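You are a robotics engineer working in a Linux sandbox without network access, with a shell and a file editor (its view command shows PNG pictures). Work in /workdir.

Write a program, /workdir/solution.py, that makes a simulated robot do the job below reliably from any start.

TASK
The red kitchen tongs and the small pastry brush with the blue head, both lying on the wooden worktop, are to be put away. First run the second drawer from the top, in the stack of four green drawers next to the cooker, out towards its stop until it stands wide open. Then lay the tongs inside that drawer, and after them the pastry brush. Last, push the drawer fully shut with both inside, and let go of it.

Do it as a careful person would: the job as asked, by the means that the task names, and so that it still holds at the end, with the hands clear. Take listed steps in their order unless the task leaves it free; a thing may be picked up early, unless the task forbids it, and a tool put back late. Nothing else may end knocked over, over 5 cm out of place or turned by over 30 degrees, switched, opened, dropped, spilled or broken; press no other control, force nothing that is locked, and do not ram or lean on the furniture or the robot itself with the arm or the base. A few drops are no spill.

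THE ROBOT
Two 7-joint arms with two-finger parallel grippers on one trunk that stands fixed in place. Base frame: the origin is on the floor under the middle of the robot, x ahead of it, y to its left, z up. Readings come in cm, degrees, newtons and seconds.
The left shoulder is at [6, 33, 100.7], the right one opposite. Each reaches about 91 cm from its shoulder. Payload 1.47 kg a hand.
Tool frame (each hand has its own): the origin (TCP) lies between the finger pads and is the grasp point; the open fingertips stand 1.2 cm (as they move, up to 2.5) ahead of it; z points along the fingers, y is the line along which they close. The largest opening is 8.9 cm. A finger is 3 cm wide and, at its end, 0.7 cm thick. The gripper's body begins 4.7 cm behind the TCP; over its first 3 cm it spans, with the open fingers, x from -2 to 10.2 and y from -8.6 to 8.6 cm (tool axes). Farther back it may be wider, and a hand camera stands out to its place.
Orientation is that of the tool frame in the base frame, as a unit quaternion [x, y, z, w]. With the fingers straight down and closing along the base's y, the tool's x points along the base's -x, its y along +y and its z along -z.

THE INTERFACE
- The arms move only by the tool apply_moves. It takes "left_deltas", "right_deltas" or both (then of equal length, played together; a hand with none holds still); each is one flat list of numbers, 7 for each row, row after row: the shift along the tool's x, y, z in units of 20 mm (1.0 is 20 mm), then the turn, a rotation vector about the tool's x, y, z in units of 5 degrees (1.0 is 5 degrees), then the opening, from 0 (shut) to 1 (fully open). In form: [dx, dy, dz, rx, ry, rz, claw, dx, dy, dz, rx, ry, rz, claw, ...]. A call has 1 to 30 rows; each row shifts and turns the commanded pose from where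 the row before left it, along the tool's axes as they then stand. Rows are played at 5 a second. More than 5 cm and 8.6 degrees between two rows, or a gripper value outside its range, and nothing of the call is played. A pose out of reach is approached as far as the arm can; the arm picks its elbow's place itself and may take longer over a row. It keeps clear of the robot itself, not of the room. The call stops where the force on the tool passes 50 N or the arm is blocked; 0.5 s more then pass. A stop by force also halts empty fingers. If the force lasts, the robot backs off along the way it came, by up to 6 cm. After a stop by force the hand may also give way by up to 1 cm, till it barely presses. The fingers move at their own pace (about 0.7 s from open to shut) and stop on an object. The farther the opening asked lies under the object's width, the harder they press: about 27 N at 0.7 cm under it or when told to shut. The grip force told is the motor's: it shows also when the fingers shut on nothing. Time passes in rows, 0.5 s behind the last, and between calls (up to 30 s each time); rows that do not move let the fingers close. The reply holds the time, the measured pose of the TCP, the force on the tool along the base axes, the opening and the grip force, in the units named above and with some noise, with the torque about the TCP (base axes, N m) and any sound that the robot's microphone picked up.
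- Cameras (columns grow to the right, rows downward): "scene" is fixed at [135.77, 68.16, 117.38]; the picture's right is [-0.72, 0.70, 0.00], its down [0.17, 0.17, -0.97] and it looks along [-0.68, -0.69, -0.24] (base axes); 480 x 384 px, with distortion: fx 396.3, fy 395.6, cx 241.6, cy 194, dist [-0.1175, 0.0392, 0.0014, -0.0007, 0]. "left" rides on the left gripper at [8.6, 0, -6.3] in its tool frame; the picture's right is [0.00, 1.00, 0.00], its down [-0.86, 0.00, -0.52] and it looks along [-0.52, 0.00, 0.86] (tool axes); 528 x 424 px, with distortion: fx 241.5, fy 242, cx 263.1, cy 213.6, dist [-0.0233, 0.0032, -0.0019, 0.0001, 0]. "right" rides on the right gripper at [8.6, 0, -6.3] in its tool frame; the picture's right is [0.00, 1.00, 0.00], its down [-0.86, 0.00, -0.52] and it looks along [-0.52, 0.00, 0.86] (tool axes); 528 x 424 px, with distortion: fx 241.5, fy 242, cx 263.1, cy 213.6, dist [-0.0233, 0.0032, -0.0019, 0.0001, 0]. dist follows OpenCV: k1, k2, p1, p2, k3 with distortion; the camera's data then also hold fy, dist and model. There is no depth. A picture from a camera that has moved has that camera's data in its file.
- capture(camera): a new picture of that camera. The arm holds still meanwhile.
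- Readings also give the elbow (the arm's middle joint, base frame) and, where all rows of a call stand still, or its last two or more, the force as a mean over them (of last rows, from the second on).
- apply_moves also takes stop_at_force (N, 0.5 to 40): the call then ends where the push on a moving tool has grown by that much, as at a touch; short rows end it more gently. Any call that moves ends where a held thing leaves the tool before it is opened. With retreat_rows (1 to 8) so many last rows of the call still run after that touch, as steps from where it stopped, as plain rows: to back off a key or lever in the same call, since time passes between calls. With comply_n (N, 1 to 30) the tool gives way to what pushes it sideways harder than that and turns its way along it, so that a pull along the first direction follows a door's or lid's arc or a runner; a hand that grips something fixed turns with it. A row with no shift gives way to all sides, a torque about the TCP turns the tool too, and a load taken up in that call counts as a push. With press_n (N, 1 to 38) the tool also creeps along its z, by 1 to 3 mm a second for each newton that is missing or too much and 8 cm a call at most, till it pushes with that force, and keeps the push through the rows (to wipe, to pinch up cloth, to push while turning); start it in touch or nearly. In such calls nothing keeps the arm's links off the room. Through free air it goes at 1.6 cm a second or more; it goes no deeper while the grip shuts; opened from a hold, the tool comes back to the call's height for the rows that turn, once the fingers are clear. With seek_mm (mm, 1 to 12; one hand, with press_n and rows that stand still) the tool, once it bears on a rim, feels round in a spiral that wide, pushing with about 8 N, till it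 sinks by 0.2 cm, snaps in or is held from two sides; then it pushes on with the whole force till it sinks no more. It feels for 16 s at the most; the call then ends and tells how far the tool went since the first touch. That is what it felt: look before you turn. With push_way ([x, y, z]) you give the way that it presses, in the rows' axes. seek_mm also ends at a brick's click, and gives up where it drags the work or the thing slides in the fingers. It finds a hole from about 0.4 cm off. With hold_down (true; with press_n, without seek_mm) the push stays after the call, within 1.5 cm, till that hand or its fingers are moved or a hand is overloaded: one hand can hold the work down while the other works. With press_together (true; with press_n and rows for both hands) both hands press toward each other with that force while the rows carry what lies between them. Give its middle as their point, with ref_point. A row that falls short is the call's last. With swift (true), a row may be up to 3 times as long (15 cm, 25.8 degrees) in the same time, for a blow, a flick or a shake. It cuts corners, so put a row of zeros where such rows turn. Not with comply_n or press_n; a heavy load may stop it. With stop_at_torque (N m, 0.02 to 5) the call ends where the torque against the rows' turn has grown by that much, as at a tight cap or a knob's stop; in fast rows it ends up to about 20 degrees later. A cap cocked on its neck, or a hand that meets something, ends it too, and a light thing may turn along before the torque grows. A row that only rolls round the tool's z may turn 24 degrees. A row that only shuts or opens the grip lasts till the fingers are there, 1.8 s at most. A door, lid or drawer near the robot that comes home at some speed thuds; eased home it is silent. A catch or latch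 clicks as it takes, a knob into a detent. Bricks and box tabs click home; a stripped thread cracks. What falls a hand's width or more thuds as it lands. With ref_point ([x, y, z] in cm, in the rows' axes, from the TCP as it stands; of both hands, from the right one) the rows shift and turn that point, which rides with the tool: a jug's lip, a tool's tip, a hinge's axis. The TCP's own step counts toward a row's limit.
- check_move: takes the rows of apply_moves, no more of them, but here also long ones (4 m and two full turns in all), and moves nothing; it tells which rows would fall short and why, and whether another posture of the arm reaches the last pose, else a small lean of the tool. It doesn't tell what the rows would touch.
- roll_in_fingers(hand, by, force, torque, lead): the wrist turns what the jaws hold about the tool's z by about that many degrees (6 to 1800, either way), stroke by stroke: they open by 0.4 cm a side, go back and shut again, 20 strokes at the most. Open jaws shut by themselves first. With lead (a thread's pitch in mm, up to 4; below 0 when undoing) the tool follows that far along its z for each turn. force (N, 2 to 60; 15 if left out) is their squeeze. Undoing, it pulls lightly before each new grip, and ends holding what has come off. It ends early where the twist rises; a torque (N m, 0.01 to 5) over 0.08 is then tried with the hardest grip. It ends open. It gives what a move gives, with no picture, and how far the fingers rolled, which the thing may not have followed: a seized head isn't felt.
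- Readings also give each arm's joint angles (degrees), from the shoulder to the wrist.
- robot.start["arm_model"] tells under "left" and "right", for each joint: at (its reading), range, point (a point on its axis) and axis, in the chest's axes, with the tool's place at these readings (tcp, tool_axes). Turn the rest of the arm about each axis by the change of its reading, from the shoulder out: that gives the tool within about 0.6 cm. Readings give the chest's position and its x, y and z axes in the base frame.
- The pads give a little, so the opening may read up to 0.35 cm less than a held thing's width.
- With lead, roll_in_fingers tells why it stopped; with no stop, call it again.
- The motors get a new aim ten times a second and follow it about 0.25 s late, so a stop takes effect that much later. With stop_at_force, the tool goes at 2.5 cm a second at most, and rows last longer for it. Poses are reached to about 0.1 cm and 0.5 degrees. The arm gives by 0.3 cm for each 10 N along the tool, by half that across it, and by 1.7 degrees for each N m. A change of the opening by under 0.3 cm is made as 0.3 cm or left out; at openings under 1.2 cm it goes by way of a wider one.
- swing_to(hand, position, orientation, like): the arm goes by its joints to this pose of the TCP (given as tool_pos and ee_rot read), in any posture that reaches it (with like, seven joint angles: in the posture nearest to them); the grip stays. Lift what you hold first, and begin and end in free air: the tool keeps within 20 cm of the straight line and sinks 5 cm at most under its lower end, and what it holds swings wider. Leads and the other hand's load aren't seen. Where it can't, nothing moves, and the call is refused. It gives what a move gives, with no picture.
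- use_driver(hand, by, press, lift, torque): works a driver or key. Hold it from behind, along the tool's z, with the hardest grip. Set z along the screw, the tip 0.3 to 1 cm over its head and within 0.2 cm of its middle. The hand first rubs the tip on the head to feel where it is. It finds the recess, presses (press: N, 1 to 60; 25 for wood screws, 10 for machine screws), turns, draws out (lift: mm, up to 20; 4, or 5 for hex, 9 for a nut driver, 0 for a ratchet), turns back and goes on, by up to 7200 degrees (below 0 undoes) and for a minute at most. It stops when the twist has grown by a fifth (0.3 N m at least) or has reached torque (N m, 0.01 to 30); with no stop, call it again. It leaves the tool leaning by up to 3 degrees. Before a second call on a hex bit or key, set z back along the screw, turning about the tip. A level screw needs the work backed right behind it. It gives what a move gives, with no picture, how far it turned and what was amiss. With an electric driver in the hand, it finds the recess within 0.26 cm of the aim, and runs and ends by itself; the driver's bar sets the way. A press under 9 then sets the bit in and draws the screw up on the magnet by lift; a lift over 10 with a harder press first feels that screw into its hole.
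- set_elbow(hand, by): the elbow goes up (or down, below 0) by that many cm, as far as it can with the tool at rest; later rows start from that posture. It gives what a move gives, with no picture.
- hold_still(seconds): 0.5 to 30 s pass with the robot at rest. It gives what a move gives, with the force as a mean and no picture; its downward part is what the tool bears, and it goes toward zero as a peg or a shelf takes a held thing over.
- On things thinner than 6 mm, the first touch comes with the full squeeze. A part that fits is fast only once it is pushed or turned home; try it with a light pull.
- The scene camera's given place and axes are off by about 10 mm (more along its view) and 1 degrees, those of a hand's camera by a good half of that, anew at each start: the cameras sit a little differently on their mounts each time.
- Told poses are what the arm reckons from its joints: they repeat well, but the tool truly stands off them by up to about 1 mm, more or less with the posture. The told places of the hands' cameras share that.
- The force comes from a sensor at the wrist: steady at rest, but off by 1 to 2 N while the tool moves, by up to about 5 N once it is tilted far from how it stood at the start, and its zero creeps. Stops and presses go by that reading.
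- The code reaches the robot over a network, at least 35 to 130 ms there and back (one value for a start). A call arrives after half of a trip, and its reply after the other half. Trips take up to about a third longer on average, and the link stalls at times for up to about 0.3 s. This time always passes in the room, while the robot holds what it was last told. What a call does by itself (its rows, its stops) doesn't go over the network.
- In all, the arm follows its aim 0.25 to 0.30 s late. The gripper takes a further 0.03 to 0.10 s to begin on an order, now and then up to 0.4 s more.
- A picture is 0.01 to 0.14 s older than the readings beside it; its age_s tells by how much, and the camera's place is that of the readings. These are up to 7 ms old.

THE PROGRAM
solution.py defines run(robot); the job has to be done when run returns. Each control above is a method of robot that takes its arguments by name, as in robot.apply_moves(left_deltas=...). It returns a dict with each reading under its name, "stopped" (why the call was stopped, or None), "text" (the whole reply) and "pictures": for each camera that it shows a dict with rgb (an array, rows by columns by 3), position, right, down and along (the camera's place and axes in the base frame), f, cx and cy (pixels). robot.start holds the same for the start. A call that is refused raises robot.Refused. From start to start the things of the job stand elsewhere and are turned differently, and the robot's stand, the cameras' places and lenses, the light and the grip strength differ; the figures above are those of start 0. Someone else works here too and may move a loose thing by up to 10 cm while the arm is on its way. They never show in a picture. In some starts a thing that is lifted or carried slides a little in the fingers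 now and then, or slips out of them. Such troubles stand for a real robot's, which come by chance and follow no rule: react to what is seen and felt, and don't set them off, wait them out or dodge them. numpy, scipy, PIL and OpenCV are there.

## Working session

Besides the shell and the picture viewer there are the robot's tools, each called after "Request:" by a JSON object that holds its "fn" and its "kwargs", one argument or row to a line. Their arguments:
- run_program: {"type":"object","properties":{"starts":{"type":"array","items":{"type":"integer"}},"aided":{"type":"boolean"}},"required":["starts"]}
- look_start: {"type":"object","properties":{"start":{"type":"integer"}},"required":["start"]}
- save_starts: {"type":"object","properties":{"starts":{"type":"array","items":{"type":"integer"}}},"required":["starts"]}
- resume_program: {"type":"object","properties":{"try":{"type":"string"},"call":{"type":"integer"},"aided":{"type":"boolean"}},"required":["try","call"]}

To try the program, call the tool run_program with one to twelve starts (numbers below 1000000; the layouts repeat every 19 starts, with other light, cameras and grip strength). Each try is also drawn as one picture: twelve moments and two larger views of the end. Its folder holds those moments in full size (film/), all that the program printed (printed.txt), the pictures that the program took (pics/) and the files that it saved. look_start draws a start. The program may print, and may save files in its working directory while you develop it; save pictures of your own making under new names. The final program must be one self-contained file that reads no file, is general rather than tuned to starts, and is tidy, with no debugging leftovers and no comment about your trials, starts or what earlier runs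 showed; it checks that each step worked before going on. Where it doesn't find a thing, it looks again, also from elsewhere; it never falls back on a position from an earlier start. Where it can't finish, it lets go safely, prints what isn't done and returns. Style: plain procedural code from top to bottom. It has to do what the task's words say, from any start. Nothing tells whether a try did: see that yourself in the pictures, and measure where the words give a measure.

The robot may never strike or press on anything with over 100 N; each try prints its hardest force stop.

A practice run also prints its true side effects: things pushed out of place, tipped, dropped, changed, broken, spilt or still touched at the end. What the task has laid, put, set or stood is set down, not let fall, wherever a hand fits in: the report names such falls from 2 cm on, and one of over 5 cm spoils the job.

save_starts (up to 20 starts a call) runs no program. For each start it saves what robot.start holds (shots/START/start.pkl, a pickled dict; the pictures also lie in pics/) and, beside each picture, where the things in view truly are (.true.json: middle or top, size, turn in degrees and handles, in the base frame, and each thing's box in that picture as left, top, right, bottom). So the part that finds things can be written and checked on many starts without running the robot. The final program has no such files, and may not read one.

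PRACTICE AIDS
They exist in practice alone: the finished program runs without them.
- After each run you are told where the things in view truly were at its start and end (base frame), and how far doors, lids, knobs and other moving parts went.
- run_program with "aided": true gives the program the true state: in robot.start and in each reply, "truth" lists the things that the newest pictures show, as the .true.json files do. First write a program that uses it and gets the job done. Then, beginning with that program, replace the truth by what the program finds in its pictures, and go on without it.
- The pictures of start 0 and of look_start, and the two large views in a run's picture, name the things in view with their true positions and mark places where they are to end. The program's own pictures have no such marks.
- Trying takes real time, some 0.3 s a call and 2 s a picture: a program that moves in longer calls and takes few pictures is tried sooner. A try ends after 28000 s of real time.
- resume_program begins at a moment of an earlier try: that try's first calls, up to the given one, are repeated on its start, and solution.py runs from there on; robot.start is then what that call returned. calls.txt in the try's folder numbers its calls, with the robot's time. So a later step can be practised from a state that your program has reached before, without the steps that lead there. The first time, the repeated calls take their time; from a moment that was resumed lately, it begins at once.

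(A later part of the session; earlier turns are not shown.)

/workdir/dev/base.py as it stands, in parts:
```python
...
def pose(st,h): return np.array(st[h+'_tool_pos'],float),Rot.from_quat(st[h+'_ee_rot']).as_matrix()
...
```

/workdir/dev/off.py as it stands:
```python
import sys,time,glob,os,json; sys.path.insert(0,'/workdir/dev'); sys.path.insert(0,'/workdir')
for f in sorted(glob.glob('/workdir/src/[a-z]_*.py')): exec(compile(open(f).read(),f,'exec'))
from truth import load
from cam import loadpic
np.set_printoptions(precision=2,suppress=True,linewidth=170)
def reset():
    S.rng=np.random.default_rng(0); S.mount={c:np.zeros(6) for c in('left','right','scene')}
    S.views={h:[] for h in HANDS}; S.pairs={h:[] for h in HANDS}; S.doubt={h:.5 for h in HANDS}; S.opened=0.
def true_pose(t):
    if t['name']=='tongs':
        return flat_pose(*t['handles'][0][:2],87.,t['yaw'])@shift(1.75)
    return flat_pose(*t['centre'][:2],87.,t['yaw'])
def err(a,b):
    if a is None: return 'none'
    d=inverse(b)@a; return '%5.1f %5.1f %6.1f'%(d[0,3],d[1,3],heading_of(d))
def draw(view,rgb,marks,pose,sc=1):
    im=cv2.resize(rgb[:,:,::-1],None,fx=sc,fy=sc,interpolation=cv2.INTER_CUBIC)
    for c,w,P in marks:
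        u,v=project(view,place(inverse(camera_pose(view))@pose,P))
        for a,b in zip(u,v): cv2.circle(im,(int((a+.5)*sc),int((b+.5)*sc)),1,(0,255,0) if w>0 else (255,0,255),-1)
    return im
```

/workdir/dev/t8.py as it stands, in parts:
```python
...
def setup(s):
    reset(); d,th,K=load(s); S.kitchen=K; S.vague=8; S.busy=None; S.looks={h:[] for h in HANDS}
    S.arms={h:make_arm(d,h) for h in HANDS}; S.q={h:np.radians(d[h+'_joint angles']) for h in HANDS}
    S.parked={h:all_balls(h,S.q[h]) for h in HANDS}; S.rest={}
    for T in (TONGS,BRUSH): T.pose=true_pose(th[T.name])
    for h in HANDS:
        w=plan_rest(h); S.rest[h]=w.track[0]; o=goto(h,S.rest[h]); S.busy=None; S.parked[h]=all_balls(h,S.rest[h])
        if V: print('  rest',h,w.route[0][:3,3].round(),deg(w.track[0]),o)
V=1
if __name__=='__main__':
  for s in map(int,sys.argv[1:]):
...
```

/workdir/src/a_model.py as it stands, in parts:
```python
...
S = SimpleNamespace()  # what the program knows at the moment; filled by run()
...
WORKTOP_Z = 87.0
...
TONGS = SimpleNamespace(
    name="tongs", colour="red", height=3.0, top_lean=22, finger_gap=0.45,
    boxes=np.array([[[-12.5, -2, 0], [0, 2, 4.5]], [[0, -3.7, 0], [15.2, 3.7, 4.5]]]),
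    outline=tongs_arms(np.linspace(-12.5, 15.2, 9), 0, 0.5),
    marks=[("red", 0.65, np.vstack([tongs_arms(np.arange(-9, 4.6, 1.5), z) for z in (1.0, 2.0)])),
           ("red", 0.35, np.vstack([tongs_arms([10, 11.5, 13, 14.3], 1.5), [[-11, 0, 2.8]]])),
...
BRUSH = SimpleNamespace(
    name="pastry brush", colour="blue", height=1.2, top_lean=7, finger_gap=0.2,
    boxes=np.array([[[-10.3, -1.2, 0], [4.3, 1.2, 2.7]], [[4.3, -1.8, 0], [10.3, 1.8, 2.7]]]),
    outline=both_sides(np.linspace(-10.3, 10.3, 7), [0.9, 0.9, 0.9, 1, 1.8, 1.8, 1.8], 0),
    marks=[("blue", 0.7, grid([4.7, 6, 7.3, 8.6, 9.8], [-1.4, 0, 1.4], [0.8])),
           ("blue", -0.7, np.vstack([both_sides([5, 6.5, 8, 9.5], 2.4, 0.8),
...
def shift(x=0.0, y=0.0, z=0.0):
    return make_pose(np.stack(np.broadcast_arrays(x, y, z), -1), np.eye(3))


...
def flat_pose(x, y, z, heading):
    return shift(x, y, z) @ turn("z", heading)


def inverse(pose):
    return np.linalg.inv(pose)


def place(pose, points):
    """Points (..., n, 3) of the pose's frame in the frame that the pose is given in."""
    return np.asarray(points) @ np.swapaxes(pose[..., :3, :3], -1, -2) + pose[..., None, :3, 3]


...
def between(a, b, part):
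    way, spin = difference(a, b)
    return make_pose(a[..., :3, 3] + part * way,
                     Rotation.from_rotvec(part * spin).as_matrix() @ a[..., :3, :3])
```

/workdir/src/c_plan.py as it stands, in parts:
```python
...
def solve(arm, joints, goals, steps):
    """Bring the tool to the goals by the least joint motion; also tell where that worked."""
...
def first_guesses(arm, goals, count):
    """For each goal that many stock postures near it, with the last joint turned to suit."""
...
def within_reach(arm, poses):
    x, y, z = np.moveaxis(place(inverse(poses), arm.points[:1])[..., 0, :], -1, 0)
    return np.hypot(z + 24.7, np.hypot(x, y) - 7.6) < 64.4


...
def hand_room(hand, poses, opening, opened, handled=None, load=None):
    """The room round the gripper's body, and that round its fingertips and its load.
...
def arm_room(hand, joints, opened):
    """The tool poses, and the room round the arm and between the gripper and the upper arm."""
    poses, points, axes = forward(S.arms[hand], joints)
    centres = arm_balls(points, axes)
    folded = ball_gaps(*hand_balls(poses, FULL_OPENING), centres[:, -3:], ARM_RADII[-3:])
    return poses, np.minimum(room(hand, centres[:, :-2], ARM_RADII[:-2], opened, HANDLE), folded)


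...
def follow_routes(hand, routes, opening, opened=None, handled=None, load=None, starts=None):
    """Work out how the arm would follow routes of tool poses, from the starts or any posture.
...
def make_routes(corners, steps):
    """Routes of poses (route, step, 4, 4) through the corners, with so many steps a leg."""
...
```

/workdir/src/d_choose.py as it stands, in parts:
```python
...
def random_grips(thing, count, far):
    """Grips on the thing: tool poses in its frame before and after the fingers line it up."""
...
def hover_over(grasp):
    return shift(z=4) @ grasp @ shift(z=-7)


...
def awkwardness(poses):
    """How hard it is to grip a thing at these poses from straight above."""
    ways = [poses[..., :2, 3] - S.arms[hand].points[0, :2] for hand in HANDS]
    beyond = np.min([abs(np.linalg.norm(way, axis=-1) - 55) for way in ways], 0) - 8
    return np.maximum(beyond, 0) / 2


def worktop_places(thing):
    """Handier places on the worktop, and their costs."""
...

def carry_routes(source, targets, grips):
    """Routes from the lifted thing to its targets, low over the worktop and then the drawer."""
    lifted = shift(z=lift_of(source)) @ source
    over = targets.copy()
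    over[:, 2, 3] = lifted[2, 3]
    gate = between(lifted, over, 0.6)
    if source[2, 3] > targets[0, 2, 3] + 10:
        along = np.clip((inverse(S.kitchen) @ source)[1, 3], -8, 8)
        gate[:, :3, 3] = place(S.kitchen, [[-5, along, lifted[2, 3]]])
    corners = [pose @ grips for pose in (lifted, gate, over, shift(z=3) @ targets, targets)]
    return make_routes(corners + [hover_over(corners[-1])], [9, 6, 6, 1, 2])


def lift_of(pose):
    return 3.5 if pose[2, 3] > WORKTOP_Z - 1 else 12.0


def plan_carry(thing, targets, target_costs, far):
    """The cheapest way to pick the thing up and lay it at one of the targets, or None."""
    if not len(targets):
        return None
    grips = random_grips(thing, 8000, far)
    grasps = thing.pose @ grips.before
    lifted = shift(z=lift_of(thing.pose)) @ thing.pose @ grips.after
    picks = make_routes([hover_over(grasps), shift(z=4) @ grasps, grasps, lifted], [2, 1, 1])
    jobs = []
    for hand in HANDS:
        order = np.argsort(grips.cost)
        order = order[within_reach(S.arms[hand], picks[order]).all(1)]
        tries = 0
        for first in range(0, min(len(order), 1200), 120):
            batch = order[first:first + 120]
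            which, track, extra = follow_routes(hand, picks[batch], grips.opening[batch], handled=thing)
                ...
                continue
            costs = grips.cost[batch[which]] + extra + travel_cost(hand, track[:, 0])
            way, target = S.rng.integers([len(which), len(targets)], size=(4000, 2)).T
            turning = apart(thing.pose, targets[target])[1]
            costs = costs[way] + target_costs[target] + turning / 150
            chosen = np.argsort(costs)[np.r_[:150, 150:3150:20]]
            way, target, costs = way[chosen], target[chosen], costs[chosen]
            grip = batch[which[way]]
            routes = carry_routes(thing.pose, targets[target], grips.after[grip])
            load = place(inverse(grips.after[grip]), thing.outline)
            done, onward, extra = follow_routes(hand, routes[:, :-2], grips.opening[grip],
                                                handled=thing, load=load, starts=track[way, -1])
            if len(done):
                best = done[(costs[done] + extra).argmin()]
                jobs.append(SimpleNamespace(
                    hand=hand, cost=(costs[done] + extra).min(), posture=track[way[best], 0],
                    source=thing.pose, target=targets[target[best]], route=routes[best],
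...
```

```bash
cd /workdir; wc -l src/*.py; cut -c1-230 runs/008_start8/printed.txt
```

```text
  203 src/a_model.py
  205 src/b_see.py
  253 src/c_plan.py
  173 src/d_choose.py
  116 src/e_move.py
  267 src/f_job.py
 1217 total
== find the drawers 0.0
   kitchen start [64.4 -7.5 0.0] 134.9 err [3.4 2.3 0.0] -0.1
         2.5 l swing dq 0.3 K[ 44.8  -8.8 112.8] q[  25  -28  -14  116   -7   91 -128] F[-0.1  0.1  0. ] w 8.89 room 19.2 
         4.0 l swing dq 1.0 K[ 62.4 -12.8 108.5] q[   1  -44  -19  132  -13   91 -115] F[ 0.1 -0.2  0.1] w 8.89 room 13.1 
         6.3 r swing dq 0.3 K[ -3.2  52.4 113.9] q[  41  -55  -34  119  -29  109 -106] F[ 0.1 -0.4  0.4] w 8.89 room 11.8 
   kitchen rough [70.1 -8.0 0.0] 131.1 err [-1.0 -1.4 0.0] -3.9
         9.3 l swing dq 0.7 K[ 64.3 -17.4 107.9] q[   8  -30  -16  132  -43   72 -118] F[-0.1 -0.2  0. ] w 8.89 room 18.6 
        11.0 l swing dq 1.5 K[ 50.3 -23.5 106.8] q[  15  -15  -12  133  -74   53 -120] F[-0.2 -0.1 -0.7] w 8.89 room 20.9 
        13.3 l swing dq 4.7 K[ 33.1 -17.2  97.5] q[  19   -1   -6  133 -105   35 -123] F[-0.5 -0.2 -0.8] w 8.89 room 21.7 
        14.8 l swing dq 1.1 K[27.6 -1.1 81.6] q[  30   14   -7  134 -135   16 -127] F[ 0.  -0.4 -0.4] w 8.89 room 18.4 
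   kitchen stack 1.54 doubt 0.40 [68.4 -8.4 0.0] 135.0 err [-0.1 0.1 0.0] -0.0
        18.2 l swing dq 0.4 K[20.6  1.1 75.1] q[  13   35    6  112 -124  -10  -63] F[ 0.1 -0.2 -0.3] w 8.89 room 18.3 
        20.3 l swing dq 2.4 K[13.7  2.3 78.3] q[  -2   56   18   91 -110  -36    0] F[-0.1  0.1 -0.1] w 8.89 room 15.2 
   kitchen stack 1.40 doubt 0.17 [68.5 -8.1 0.0] 135.1 err [0.1 -0.2 0.0] 0.1
        22.7 l swing dq 1.4 K[ 19.1 -13.7  69.5] q[  5  47   4 107 -70  -4  42] F[ 0.5 -0.1 -0.4] w 8.89 room 16.6 
        24.0 l swing dq 1.3 K[ 18.1 -17.1  72.1] q[  8  44   4 105 -48   9  64] F[-0.  -0.4 -0.8] w 8.89 room 17.0 
        25.4 l swing dq 1.3 K[ 18.3 -16.7  74. ] q[ 13  42   2 103 -25  21  88] F[ 0.2 -0.5 -0.5] w 8.89 room 17.4 
        26.7 l swing dq 0.4 K[ 17.  -11.4  74.7] q[ 22  40  -2 103  -2  26 108] F[-0.  -0.6  0. ] w 8.89 room 17.5 
        28.0 l swing dq 0.9 K[15.1 -4.3 75.9] q[ 30  38  -6 102  22  32 129] F[ 0.1 -0.4  0.1] w 8.89 room 17.5 
   kitchen stack 1.41 doubt 0.10 [68.4 -8.2 0.0] 135.1 err [0.0 -0.1 0.0] 0.1
   guess tongs 0.39 [66.5 -18.3 87.0] -80.3 K[-5.8 8.5 87.0] 144.5 err [0.1 -1.3 0.0] 4.7 {'left': 0.1, 'right': 0.5}
   guess pastry brush 0.43 [56.3 -33.9 87.0] -30.4 K[-9.6 26.8 87.0] -165.5 err [0.1 0.1 0.0] 1.6 {'left': 0.1, 'right': 0.5}
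== open the second drawer 28.0
        32.7 l swing dq 0.7 K[17.4 -0.9 67.7] q[ 27  47  -2 102  47  34  76] F[0.1 0.1 0.3] w 8.89 room 16.1 
        34.9 l swing dq 0.8 K[15.5 -6.7 59.7] q[22 62  2 92 77 18 13] F[ 0.2 -0.1 -0.3] w 8.89 room 13.7 
        36.7 l swing dq 1.0 K[ 4.5 -1.3 66. ] q[ 17  65  14  81 103  21 -39] F[-0.2  0.2 -0.4] w 8.89 room 13.4 
        38.1 l play K[ 4.6 -1.4 65.9] q[ 17  65  14  81 103  21 -39] F[-0.2  0.1 -0.6] w 3.08 room 13.4 
        41.4 l play K[ 0.8 -0.2 62.9] q[ 22  75  13  67  97  20 -31] F[-0.1 -0.1 -0.6] w 3.08 room 10.5 
        42.4 l play K[ 0.8 -0.2 63.1] q[ 22  74  13  67  97  20 -31] F[-2.6  0.2  1.8] w 1.17 room 10.5 
        44.3 l play K[ 3.7 -0.2 63.1] q[ 19  70  15  76 105  20 -42] F[-2.8 -0.6  2.8] w 1.17 room 12.3 
        47.7 l play K[10.7 -0.2 63.1] q[ 12  61  16  93 118  25 -59] F[-4.2 -0.9  2. ] w 1.17 room 14.2 
        51.2 l play K[17.8 -0.2 63.1] q[  7  55  16 108 124  31 -70] F[-3.7 -1.3  0.1] w 1.17 room 15.4 
        54.6 l play K[24.8 -0.2 63.1] q[  2  49  14 121 125  38 -76] F[-2.9 -1.8  0.6] w 1.17 room 16.3 
        58.0 l play K[31.8 -0.2 63.1] q[ -3  45  11 132 124  44 -81] F[-3.  -2.1  0.1] w 1.17 room 15.9 
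        61.5 l play K[38.8 -0.3 63.1] q[ -8  43   7 141 119  50 -86] F[-3.6 -2.3 -0.7] w 1.17 room 12.0 
        64.2 l play K[44.1 -0.3 63.1] q[-13  42   4 146 113  53 -90] F[-3.5 -2.1 -0.1] w 1.17 room 9.2 
        68.4 l play K[46.3 -0.3 63.1] q[-15  42   1 148 110  55 -91] F[-2.4 -1.6 -0.9] w 1.17 room 8.0 stopped in row 16 (left hand): the force on the tool changed by as much as was asked; the commanded pose now lies on the row's 
        69.4 l play K[46.3 -0.3 63.1] q[-15  42   2 148 110  54 -91] F[0.3 1.6 0.3] w 1.17 room 8.2 
        70.4 l play K[46.2 -0.4 63.1] q[-15  42   2 148 110  54 -91] F[-0.5  0.1 -0.5] w 3.12 room 8.2 
        73.1 l play K[50.  -1.6 66.1] q[-18  34  -3 153 101  55 -87] F[-0.3  0.  -0.5] w 3.12 room 8.6 
   drawer seen at 45.5 score 0.76, felt 45.5
== lay the tongs in it 73.1
        76.3 l swing dq 0.6 K[ 60.  -38.4  80.2] q[-15  30 -30 114  67  53 -44] F[ 0.   0.  -0.7] w 3.12 room 19.1 
        78.0 l swing dq 1.7 K[ 25.9 -19.6  78.4] q[ 15  38 -14  96  32  54  -4] F[-0.  -0.1  0.1] w 3.12 room 17.9 
        80.2 l swing dq 0.6 K[ 10.4 -10.4  90. ] q[28 35 -6 84  6 48 23] F[ 0.4 -0.4 -0.3] w 3.12 room 18.2 
        81.6 l swing dq 0.6 K[ -1.6   6.8 107.3] q[ 40  31   2  72 -22  42  51] F[-0.5 -0.2 -0.8] w 3.12 room 18.6 
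        83.7 l play K[ -1.7   6.9 107.3] q[ 40  32   2  72 -22  42  51] F[-0.1 -0.2 -0.8] w 8.89 room 18.5 
   find tongs 0.88 [67.7 -17.8 87.0] -84.6 K[-6.3 7.3 87.0] 140.3 err [-0.4 -0.1 0.0] 0.4 {'left': 0.06, 'right': 0.5}
   job right cost 0.9 at 0,0 tilt 5 roll -2 skew 1 open 7.3 spare 1.10 -> [21.9 3.5 59.2] 172.3
        87.5 l swing dq 0.3 K[ 32.9 -18.1 114.4] q[ 20  -6  -8 102 -17  67 -32] F[-0.  -0.7 -0.4] w 8.89 room 21.3 
        90.0 l swing dq 0.8 K[ 65.6 -10.8 108.5] q[   1  -44  -18  132  -13   91 -115] F[ 0.3 -0.1  0.4] w 8.89 room 13.2 
        91.4 r swing dq 1.1 K[ -1.6  40.8 120.2] q[  33  -24  -27   98  -14  102 -100] F[ 0.2 -0.6  0.4] w 8.89 room 19.8 
        93.7 r swing dq 1.0 K[ -4.5  22.9 116. ] q[ 28   7 -22  78   0  95 -94] F[ 0.3 -1.   0.1] w 8.89 room 20.0 
        95.1 r swing dq 2.1 K[ -7.1   7.6 101.1] q[ 21  38 -17  57  16  88 -88] F[ 0.6 -1.  -0.1] w 8.89 room 17.8 
        96.2 r play K[ -7.1   7.6 101.1] q[ 21  38 -17  58  16  88 -88] F[ 0.3 -0.6  0.5] w 7.28 room 17.8 
   near tongs 0.93 [68.1 -17.3 87.0] -84.9 K[-6.1 6.7 87.0] 140.0 err [-0.9 0.3 0.0] 0.1 {'left': 0.06, 'right': 0.49}
   rival tongs 0.93 [68.1 -17.3 87.0] -84.9 K[-6.1 6.7 87.0] 139.9 err [-0.9 0.3 0.0] 0.1 {'left': 0.06, 'right': 0.49}
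       100.0 r play K[-6.3  6.8 94.2] q[ 23  38 -16  69  16  76 -89] F[ 0.5 -0.4  0.1] w 7.28 room 17.8 
   near tongs 0.90 [68.0 -17.4 87.0] -84.8 K[-6.2 6.8 87.0] 140.1 err [-0.8 0.2 0.0] 0.2 {'left': 0.06, 'right': 0.48}
   rival tongs 0.90 [68.0 -17.4 87.0] -84.8 K[-6.2 6.8 87.0] 140.1 err [-0.7 0.2 0.0] 0.2 {'left': 0.06, 'right': 0.48}
       102.7 r play K[-6.4  6.9 91.2] q[ 23  38 -16  73  16  72 -90] F[-0.1  0.   0. ] w 7.28 room 17.7 
       107.1 r play K[-6.3  6.8 89. ] q[ 23  39 -15  76  16  68 -90] F[0.9 0.2 1.4] w 7.28 room 17.6 stopped in row 17 (right hand): the force on the tool changed by as much as was asked; the commanded pose now lies on the row's l
   touch early by 0.02
       108.2 r play K[-6.3  6.9 90.2] q[ 23  38 -15  75  16  69 -90] F[-0.1 -0.4  0.4] w 7.28 room 17.7 
       111.0 r play K[-6.2  6.9 90.1] q[ 23  38 -15  75  16  69 -89] F[ 0.7 -0.1  2.5] w 1.28 room 17.7 
       113.0 r play K[-6.3  6.8 93.5] q[ 22  37 -15  71  15  74 -88] F[ 0.4 -0.5 -1.2] w 1.28 room 17.9 
       134.8 r play K[21.8  3.5 72.3] q[ 41  43  -2  98  10  42 -96] F[-0.1 -0.6 -1.2] w 1.28 room 16.0 
       138.3 r play K[21.8  3.6 65.3] q[ 40  52  -2  95  12  36 -98] F[ 0.2 -0.5 -0.9] w 1.28 room 14.1 
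       139.6 r play K[21.8  3.6 63.8] q[ 40  54  -1  94  12  34 -98] F[ 0.4 -0.1 -1.2] w 1.28 room 14.0 
       142.3 r play K[21.9  3.6 62.7] q[ 40  56  -1  93  12  33 -98] F[-0.1  0.  -0.2] w 1.28 room 14.0 stopped in row 11 (right hand): the force on the tool changed by as much as was asked; the commanded pose now lies on the row'
       143.6 r play K[21.9  3.6 62.6] q[ 40  56  -1  93  12  33 -98] F[ 0.3 -0.4  0.4] w 7.33 room 13.9 
       148.6 r play K[21.1  3.5 73.6] q[ 39  41  -1  98   9  43 -96] F[ 0.1 -0.6  0.4] w 7.33 room 16.0 
       150.1 r swing dq 2.6 K[22.   3.2 75.4] q[ 35  36   0 106  38  36 -97] F[ 0.3 -0.3  0.4] w 7.33 room 14.4 
       151.6 r swing dq 0.8 K[19.2  3.4 77.4] q[  35   32   -3  113   70   31 -101] F[ 0.5 -0.6  0.6] w 7.33 room 13.3 
       152.6 r play K[19.2  3.4 77.3] q[  35   32   -3  113   70   31 -101] F[ 0.4 -0.6  0.5] w 8.89 room 13.3 
   find tongs 0.77 [50.7 4.7 59.2] -55.2 K[21.7 3.3 59.2] 169.7 err [-0.6 0.5 0.0] -0.2 {'left': 0.06, 'right': 0.42}
== lay the pastry brush in it 152.6
       154.6 r swing dq 1.4 K[26.8 10.1 84.4] q[ 34  15   1 125  54  42 -70] F[-0.3 -0.6  0.7] w 8.89 room 20.2 
       156.8 r swing dq 2.6 K[13.9 10.3 94. ] q[ 32   2  -6 126  36  37 -44] F[ 0.6 -0.4  0.5] w 8.89 room 21.5 
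       158.1 r swing dq 1.2 K[-10.8  30.1 106. ] q[ 14 -22 -21 136  13  31 -17] F[ 0.1 -0.1  0.9] w 8.89 room 20.2 
   find pastry brush 1.09 [56.3 -34.2 87.0] -32.2 K[-9.8 26.9 87.0] -167.4 err [0.2 -0.1 0.0] -0.2 {'left': 0.06, 'right': 0.33}
   job right cost 1.4 at 0,0 tilt 4 roll 0 skew 2 open 5.2 spare 0.46 -> [15.2 -6.7 59.2] -170.5
       161.2 r swing dq 13.5 K[ -9.1  27.1 100.8] q[  9   2  -9 109  -2  66  31] F[-0.2 -0.6  0.4] w 8.89 room 21.2 
       162.4 r play K[ -9.1  27.1 100.8] q[  9   2  -9 109  -2  66  31] F[-0.1 -0.6  0.4] w 5.19 room 21.2 
   near pastry brush 1.13 [56.0 -34.2 87.0] -32.3 K[-9.5 27.2 87.0] -167.4 err [-0.1 -0.3 0.0] -0.3 {'left': 0.06, 'right': 0.17}
   rival pastry brush 1.13 [56.0 -34.2 87.0] -32.3 K[-9.5 27.2 87.0] -167.4 err [-0.1 -0.3 0.0] -0.3 {'left': 0.06, 'right': 0.17}
       166.3 r play K[-9.4 27.2 93.8] q[  8   5  -9 117  -2  55  30] F[-0.2 -0.4  0.4] w 5.19 room 21.6 
   near pastry brush 1.14 [55.8 -34.1 87.0] -32.4 K[-9.3 27.2 87.0] -167.5 err [-0.3 -0.3 0.0] -0.4 {'left': 0.06, 'right': 0.19}
   rival pastry brush 1.14 [55.8 -34.1 87.0] -32.5 K[-9.3 27.3 87.0] -167.6 err [-0.3 -0.3 0.0] -0.5 {'left': 0.06, 'right': 0.19}
       169.0 r play K[-9.1 27.3 90.7] q[  8   7  -9 120  -2  50  31] F[-0.  -0.7  0.5] w 5.19 room 20.4 
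       172.3 r play K[-9.1 27.3 89.4] q[  8   8  -9 121  -1  48  30] F[0. 0. 1.] w 5.19 room 19.1 stopped in row 13 (right hand): the force on the tool changed by as much as was asked; the commanded pose now lies on the row's line
   touch early by 0.04
       173.1 r play K[-9.1 27.3 89.8] q[  8   7  -9 121  -2  49  31] F[-0.  -0.6  0.1] w 5.19 room 19.5 
       174.9 r play K[-9.1 27.3 89.8] q[  8   7  -9 121  -2  49  31] F[ 0.1 -0.8  0.4] w 2.05 room 19.5 
       176.9 r play K[-9.  27.3 93.3] q[  8   5  -9 118  -2  54  31] F[ 0.4 -0.6 -0.1] w 2.05 room 21.6 
       203.9 r play K[15.2 -6.8 72.2] q[37 63 -1 61 -4 55 75] F[-0.2 -0.1  0. ] w 2.0 room 12.7 
       207.4 r play K[15.2 -6.8 65.1] q[37 72 -1 56 -4 51 75] F[-0.1 -0.4 -0.3] w 1.91 room 10.4 
       208.6 r play K[15.1 -6.8 63.6] q[37 75 -1 53 -4 51 75] F[-0.  -0.6  0.1] w 1.91 room 10.2 
       212.2 r play K[15.1 -6.8 62.1] q[37 78 -1 51 -4 50 75] F[ 0.3 -0.6  0.8] w 1.91 room 9.9 stopped in row 15 (right hand): the force on the tool changed by as much as was asked; the commanded pose now lies on the row's line, 
       213.2 r play K[15.1 -6.8 62.1] q[37 78 -1 51 -4 50 75] F[-0.  -0.6  0.1] w 5.13 room 9.9 
       218.4 r play K[15.7 -6.6 73. ] q[38 62 -1 62 -4 55 75] F[0.  0.1 0.4] w 5.13 room 13.0 
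       219.8 r swing dq 1.6 K[16.5 -4.7 74.8] q[ 42  57   0  68 -25  58  99] F[-0.1 -0.3  0.6] w 5.13 room 13.8 
       221.3 r swing dq 0.6 K[17.5 -4.8 78.6] q[ 45  52   5  75 -49  62 125] F[ 0.2 -0.2  0.5] w 5.13 room 14.7 
       222.5 r play K[17.5 -4.8 78.6] q[ 45  52   5  75 -49  62 125] F[ 0.1 -0.1  0.5] w 8.89 room 14.7 
   find pastry brush 1.07 [63.3 6.6 59.2] -36.0 K[14.1 -6.9 59.2] -171.1 err [-0.3 -0.0 0.0] -0.0 {'left': 0.06, 'right': 0.19}
== push the drawer shut 222.5
       225.8 r swing dq 0.9 K[  3.    8.7 106.8] q[ 43  16  -7  90 -43  78  48] F[ 0.1 -0.1  0.7] w 8.89 room 19.9 
       229.0 r swing dq 3.1 K[ -3.2  34.  118.8] q[ 39 -19 -19 104 -35  93 -30] F[-0.  -0.1  0.3] w 8.89 room 20.5 
       231.4 r swing dq 0.3 K[  0.5  54.8 113.9] q[  42  -56  -34  119  -29  109 -106] F[-0.3  0.   0.4] w 8.89 room 14.1 
       233.0 l swing dq 0.7 K[51.4 -7.1 96. ] q[  -2  -18  -15  138   22   79 -101] F[0.4 0.4 0.3] w 8.89 room 13.9 
       234.5 l swing dq 0.1 K[44.9 -5.4 82.4] q[ -7   8 -11 144  57  66 -88] F[ 0.1  0.4 -0.2] w 8.89 room 18.3 
       236.0 l swing dq 0.3 K[49.6 -1.9 66.1] q[-12  34  -7 150  92  54 -75] F[ 0.   0.4 -0.3] w 8.89 room 10.9 
       237.5 l play K[49.6 -1.9 66.1] q[-12  34  -7 150  92  54 -75] F[-0.1  0.5 -0.2] w 3.08 room 10.9 
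       240.7 l play K[46.3 -0.1 62.9] q[ -9  41  -2 146 102  53 -79] F[-0.1 -0.1 -0.2] w 3.08 room 10.0 
       242.0 l play K[46.1 -0.1 63.1] q[ -9  41  -2 146 102  53 -79] F[-1.3  0.4  3.1] w 1.21 room 10.0 
       245.4 l play K[39.4 -0.1 63.1] q[ -3  42   3 139 108  49 -73] F[3.3 0.6 5.6] w 1.21 room 10.9 
       248.9 l play K[32.4 -0.  63.1] q[  2  44   6 130 110  44 -67] F[3.2 1.1 1.8] w 1.21 room 11.0 
       251.8 l play K[26.7 -0.  63.1] q[  5  48   8 122 111  40 -61] F[3.3 0.8 1.9] w 1.21 room 12.0 
       255.7 l play K[23.6 -0.  63.1] q[  7  50   9 117 110  38 -57] F[3.4 1.1 1.4] w 1.21 room 13.9 
       256.5 l play K[23.6 -0.  63.1] q[  7  50   9 117 110  38 -58] F[2.4 0.8 0.3] w 1.21 room 16.1 
       257.6 l play K[23.5 -0.  63.1] q[  7  50   9 117 111  38 -58] F[ 0.2  0.1 -0.3] w 3.17 room 16.1 
       260.2 l play K[27.  -1.8 66.3] q[  4  42   8 124 106  40 -56] F[-0.  -0.1 -0.2] w 3.17 room 17.4 
   drawer seen at 23.2 score 0.62, felt 22.9
       263.1 l swing dq 0.5 K[39.3 -4.9 63.2] q[ 12  38  -7 136 108  37 -69] F[ 0.3 -0.1 -0.1] w 3.17 room 17.5 
       264.3 l swing dq 0.4 K[42.5 -3.5 59.5] q[ 16  43  -8 136 116  34 -68] F[ 0.5 -0.4 -0.3] w 3.17 room 14.5 
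       266.3 l swing dq 0.2 K[27.8 -0.8 66.2] q[ 19  38  -2 131 133  42 -71] F[ 0.1 -0.  -0.4] w 3.17 room 17.7 
       270.3 l play K[24.  0. 63.] q[ 22  47  -1 122 136  41 -71] F[-0.  -0.1 -0.4] w 3.17 room 16.3 
       271.3 l play K[23.7  0.  63.2] q[ 22  47  -1 122 136  41 -71] F[-3.  -0.1  1. ] w 1.17 room 16.3 
       274.8 l play K[17.2  0.1 63.2] q[ 25  52   0 109 134  34 -64] F[3.4 0.7 4.9] w 1.17 room 12.0 
       276.1 l play K[15.6  0.  63.2] q[ 25  53   1 106 133  32 -62] F[3.  0.6 3.2] w 1.17 room 15.0 
       279.9 l play K[12.6  0.1 63.2] q[ 26  56   1  99 131  29 -58] F[ 3.4 -0.   1.8] w 1.17 room 14.3 
       280.8 l play K[12.6  0.1 63.2] q[ 26  56   1  99 131  29 -58] F[3.4 0.1 2. ] w 1.17 room 14.3 
       281.8 l play K[12.5  0.1 63.2] q[ 26  56   1  99 131  29 -58] F[ 0.1  0.2 -0.5] w 3.12 room 14.3 
       284.4 l play K[16.1 -0.7 66.5] q[ 24  48   1 110 130  31 -60] F[ 0.4 -0.2 -0.5] w 3.12 room 16.0 
   drawer seen at 11.8 score 0.74, felt 11.8
       287.3 l swing dq 0.7 K[28.   6.5 57.9] q[ 29  51   0 120 124  27 -51] F[ 0.1 -0.   0.1] w 3.12 room 15.3 
       288.4 l swing dq 1.4 K[18.  -0.6 65. ] q[ 29  48  -3 111 134  30 -56] F[-0.1 -0.1 -0.2] w 3.12 room 15.8 
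       290.1 l swing dq 0.3 K[16.2  0.4 66.3] q[ 34  47  -6 110 140  30 -61] F[ 0.2 -0.1 -0.4] w 3.12 room 15.8 
       293.4 l play K[12.6  0.7 63. ] q[ 36  56  -6  99 141  28 -59] F[ 0.2 -0.2 -0.5] w 3.12 room 14.1 
       294.6 l play K[12.5  0.7 63.1] q[ 35  56  -6  99 141  28 -59] F[-2.7  0.   2.1] w 1.17 room 14.1 
       296.4 l play K[ 9.8  0.7 63.1] q[ 36  59  -5  93 138  24 -55] F[3.3 1.1 5.5] w 1.17 room 13.5 
       300.3 l play K[ 7.   0.7 63.1] q[ 36  63  -4  85 133  20 -49] F[3.1 0.3 3.9] w 1.17 room 12.8 
       301.1 l play K[ 7.   0.7 63.1] q[ 36  63  -4  85 133  20 -49] F[2.3 0.8 2.1] w 1.17 room 12.8 
       302.4 l play K[ 6.9  0.7 63.1] q[ 36  63  -4  84 132  20 -49] F[ 0.1 -0.  -0.5] w 3.12 room 12.7 
       305.8 l play K[10.4  0.4 66.6] q[ 35  53  -4  97 135  22 -53] F[ 0.2 -0.2 -0.7] w 3.12 room 14.6 
   drawer seen at 6.5 score 0.81, felt 6.2
       308.1 l swing dq 0.3 K[14.1 -4.3 67.3] q[ 38  50 -16 106 134  34 -46] F[ 0.4 -0.2 -0.5] w 3.12 room 15.1 
       309.1 l swing dq 1.3 K[ 20.4 -15.6  66.5] q[ 31  52 -20 107 129  36 -34] F[ 0.5 -0.5 -0.8] w 3.12 room 15.1 
       310.5 l swing dq 1.8 K[10.6 -0.3 66.6] q[ 51  56 -23  99 126  30 -32] F[ 0.4 -0.1 -0.6] w 3.12 room 14.0 
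       313.8 l play K[ 7.2  0.1 63. ] q[ 50  66 -22  87 126  28 -28] F[ 0.4 -0.2 -0.1] w 3.12 room 12.2 
       315.0 l play K[ 7.   0.1 63.2] q[ 50  66 -22  87 126  28 -28] F[-1.6 -0.4  2.3] w 1.21 room 12.2 
       319.1 l play K[ 4.1  0.1 63.2] q[ 49  70 -21  79 120  26 -21] F[4.  0.4 4.7] w 1.21 room 11.4 
       319.9 l play K[ 4.1  0.1 63.2] q[ 49  70 -21  79 120  26 -21] F[ 2.5 -0.3  2.9] w 1.21 room 11.4 
       320.9 l play K[ 4.1  0.1 63.1] q[ 49  70 -21  78 120  26 -21] F[ 0.3 -0.1 -0.4] w 3.17 room 11.3 
       323.6 l play K[ 7.5 -0.3 66.7] q[ 50  60 -22  91 122  28 -26] F[ 0.1 -0.3 -0.3] w 3.17 room 13.4 
   drawer seen at 3.6 score 0.71, felt 3.4
Stopped: the drawer did not go fully home. Not done: push the drawer shut
       325.5 l swing dq 2.1 K[13.2 -1.5 80.3] q[ 32  34 -13 107  82  43 -54] F[0.4 0.3 0.2] w 3.17 room 18.2 
       326.7 l swing dq 1.4 K[21.7 -6.3 91. ] q[ 26  17 -19 114  61  58 -68] F[0.5 0.2 0.1] w 3.17 room 20.7 
       328.0 l swing dq 1.0 K[34.9 -9.  97.8] q[ 20   0 -24 121  41  72 -83] F[0.3 0.3 0.1] w 3.17 room 21.7 
       329.5 l swing dq 0.5 K[ 49.2 -10.1 104.1] q[ 11 -22 -22 127  14  81 -99] F[ 0.6 -0.1  0.2] w 3.17 room 18.0 
       330.8 l swing dq 0.9 K[ 65.7 -10.8 108.5] q[   1  -44  -19  132  -13   91 -115] F[ 0.4 -0.3  0.4] w 3.17 room 13.3 
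       332.3 l play K[ 65.6 -10.8 108.5] q[   1  -44  -18  132  -13   91 -115] F[ 0.4 -0.1  0.1] w 8.89 room 13.2 
```

View /workdir/runs/008_start8/film.png

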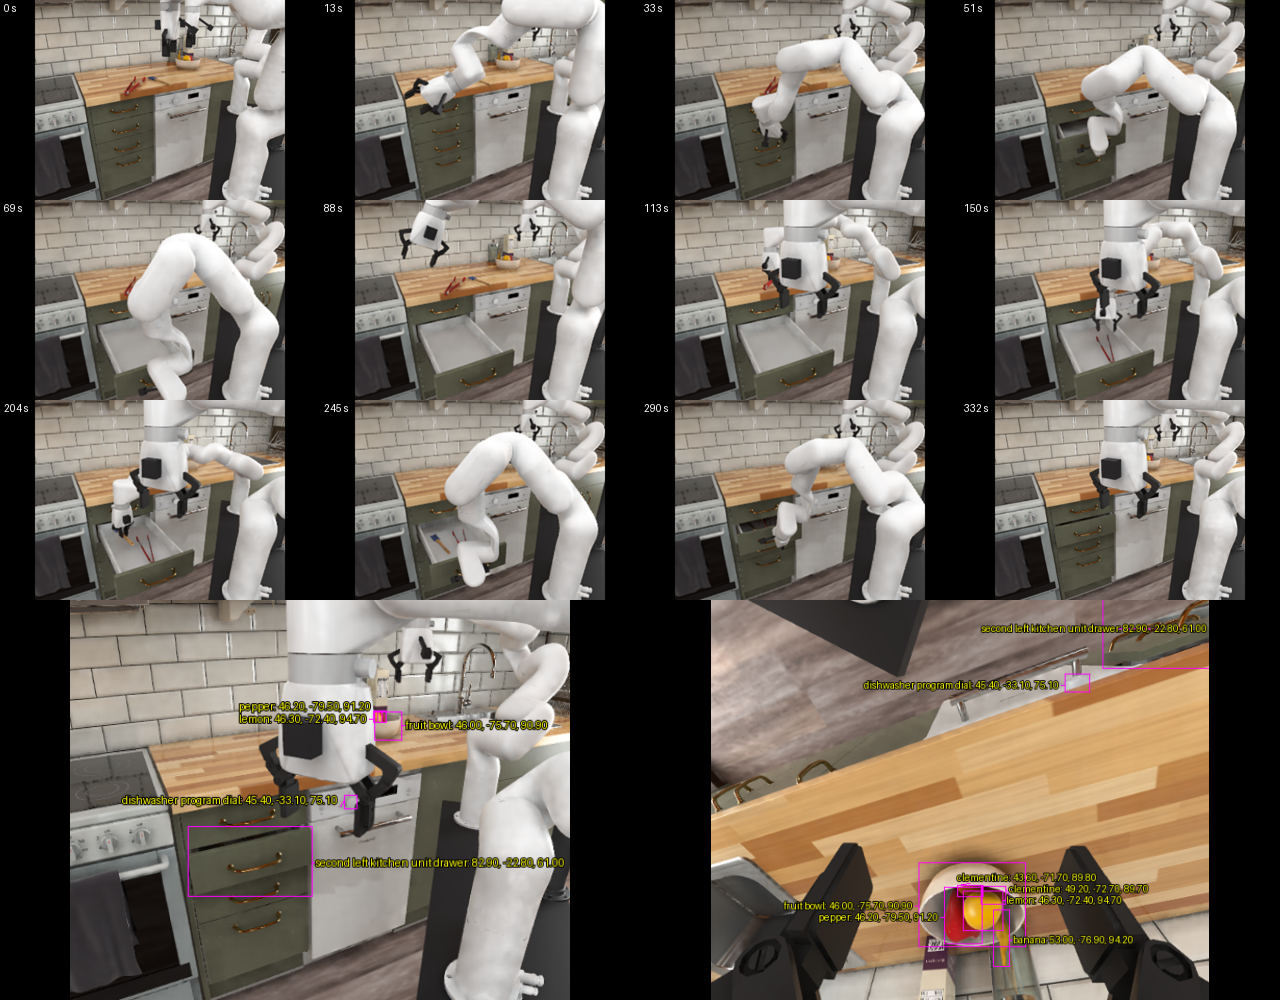

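```bash
cd /workdir && cat > dev/t9.py <<'E'
exec(open('/workdir/dev/t8.py').read().replace("if __name__=='__main__':","if 0:"))
V=0
setup(15); S.vague=0; S.opened=44
T=BRUSH; TONGS.pose=S.kitchen@flat_pose(20,3,59.2,174)
grips=random_grips(T,8000,True); grasps=T.pose@grips.before
lifted = shift(z=lift_of(T.pose)) @ T.pose @ grips.after
picks = make_routes([hover_over(grasps), shift(z=4) @ grasps, grasps, lifted], [2, 1, 1])
h='right'; ok=np.flatnonzero(within_reach(S.arms[h],picks).all(1)); print(len(ok))
for st in range(5):
    b,t=hand_room(h,picks[ok,st],grips.opening[ok],44,T); print(st,(b>.8).sum(),(t>.6).sum())
w,tr,ex=follow_routes(h,picks[ok],grips.opening[ok],handled=T); print(len(w))
for st in (0,2,3,4):
    q=first_guesses(S.arms[h],picks[ok,st],8); q,good=solve(S.arms[h],q,np.repeat(picks[ok,st],8,0),10); print(st,good.sum(), (arm_room(h,q[good],44)[1]>1).sum(), np.percentile(np.degrees(q[:,3]),[10,50,90,99]))
P,c=worktop_places(T); print(len(P),awkwardness(T.pose))
E
python dev/t9.py
```

```text
0
0 0 0
1 0 0
2 0 0
3 0 0
4 0 0
0Traceback (most recent call last):
  File "/workdir/dev/t9.py", line 13, in <module>
    q=first_guesses(S.arms[h],picks[ok,st],8); q,good=solve(S.arms[h],q,np.repeat(picks[ok,st],8,0),10); print(st,good.sum(), (arm_room(h,q[good],44)[1]>1).sum(), np.percentile(np.degrees(q[:,3]),[10,50,90,99]))
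                                                                                                                                                                   ~~~~~~~~~~~~~^^^^^^^^^^^^^^^^^^^^^^^^^^^^^^^^^^
    return _quantile_unchecked(
        a, q, axis, out, overwrite_input, method, keepdims, weights)
    return _ureduce(a,
                    func=_quantile_ureduce_func,
    ...<5 lines>...
                    overwrite_input=overwrite_input,
                    method=method)
    r = func(a, **kwargs)
    result = _quantile(arr,
                       quantiles=q,
    ...<2 lines>...
                       out=out,
                       weights=wgt)
    slices_having_nans = np.isnan(arr[-1, ...])
                                  ~~~^^^^^^^^^
IndexError: index -1 is out of bounds for axis 0 with size 0
```

```bash
cd /workdir && python - <<'E'
s=open('src/d_choose.py').read()
old=s[s.index("def carry_routes("):s.index("def lift_of(")]
new='''def carry_routes(lifted, targets, grips):
    """Routes from the lifted tool poses to the targets: low over the worktop, then the drawer."""
    lifted = lifted @ inverse(grips)
    over = targets.copy()
    over[:, 2, 3] = lifted[:, 2, 3]
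    gate = between(lifted, over, 0.6)
    if over[0, 2, 3] > targets[0, 2, 3] + 20:
        along = np.clip((inverse(S.kitchen) @ lifted[0])[1, 3], -8, 8)
        gate[:, :3, 3] = place(S.kitchen, [[-5, along, over[0, 2, 3]]])
    corners = [pose @ grips for pose in (lifted, gate, over, shift(z=3) @ targets, targets)]
    return make_routes(corners + [hover_over(corners[-1])], [9, 6, 6, 1, 2])


'''
s=s.replace(old,new)
s=s.replace("    lifted = shift(z=lift_of(thing.pose)) @ thing.pose @ grips.after\n","    lifted = shift(z=3.5 if thing.pose[2, 3] > WORKTOP_Z - 1 else 12) @ grasps\n")
s=s.replace(s[s.index("def lift_of("):s.index("def plan_carry(")],"")
s=s.replace("carry_routes(thing.pose, targets[target], grips.after[grip])","carry_routes(lifted[grip], targets[target], grips.after[grip])")
open('src/d_choose.py','w').write(s)
E
python dev/t8.py 15 11 0| grep -v "^  look\|rest" | cut -c1-200
```

```text
start 15
  pull 44 right 4.1 th 49 ph 42 th 49 ph 42 [ 36  67 -10  76 -32  78  18] [ 67  77   7  53 -15 105  46] 0.3s  [r 4 0.1s]
   tongs look 0.8  [r 4 0.1s] right cost 1.7 gx 0,0 tilt 22 roll 3 skew 0 -> [20.  3. 59.] 174 q [  1  43 -17  57   6  60   8] 0.5s [r 2 0.0s]
   pastry brush look 1.3  [r 4 0.1s] right cost 5.3 gx -2,0 tilt 46 roll -1 skew 12 -> [-27.  19.  87.] 134 q [  9  58 -49  55  -2  57  70] 0.7s [r 2 0.0s]
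   pastry brush look 1.0  [r 4 0.1s] right cost 1.4 gx 0,0 tilt 4 roll 0 skew 0 -> [23. -6. 59.] -172 q [ -23   31  -10   69    9   83 -122] 0.6s [r 2 0.0s]
  push None total 4s
start 11
  pull 46 right 2.9 th 47 ph -17 th 47 ph -17 [ 32  62   0  82  97  26 -18] [  5  29 -13 159 108  54 -80] 0.2s  [l 4 0.1s] [r 4 0.1s]
   tongs look 1.8  [r 4 0.1s] [l 4 0.1s] left cost 1.5 gx 0,0 tilt 22 roll -4 skew 1 -> [22.  4. 59.] 170 q [ -2  43 -14  54  31  78 -84] 0.6s [l 4 0.2s]
   pastry brush look 2.2  [l 4 0.1s] left cost 7.0 gx 0,0 tilt 49 roll -1 skew 14 -> [-7. -4. 87.] -115 q [-11  51  32  67   6  26 -42] 0.6s [l 2 0.0s]
   pastry brush look 0.7  [l 4 0.1s] left cost 1.2 gx 0,0 tilt 3 roll -0 skew 2 -> [16. -6. 59.] -165 q [ 23  34 -16  64   7  85 121] 0.7s [l 2 0.0s]
  push ('right', '2.6', 'th 43 ph -23', 'th 43 ph -23', ' [l 4 0.1s] [r 4 0.1s]') total 5s
start 0
  pull 46 right 1.5 th 48 ph -8 th 48 ph -8 [ 28  60   0  84 -74  39  42] [ 67  74  15  57 -57  77  53] 0.3s  [r 2 0.0s]
   tongs look 1.4  [r 4 0.1s] right cost 8.4 gx 12,3 tilt 40 roll -1 skew 1 -> [-18.  28.  87.] -19 q [  15   42   23   66  -56   59 -107] 0.7s [r 2 0.0s]
   tongs look 0.8  [r 2 0.0s] right cost 0.6 gx 0,0 tilt 4 roll 3 skew 2 -> [18. -3. 59.] -9 q [-22  32  18  66  -8  87  56] 0.6s [r 2 0.0s]
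   pastry brush look 1.0  [r 4 0.1s] right cost 1.4 gx 0,0 tilt 7 roll 1 skew 2 -> [17.  7. 59.] -1 q [  10   40  -14   55    3   82 -116] 0.5s [r 2 0.0s]
  push ('right', '1.6', 'th 45 ph -7', 'th 45 ph -7', ' [r 4 0.1s]') total 4s
```

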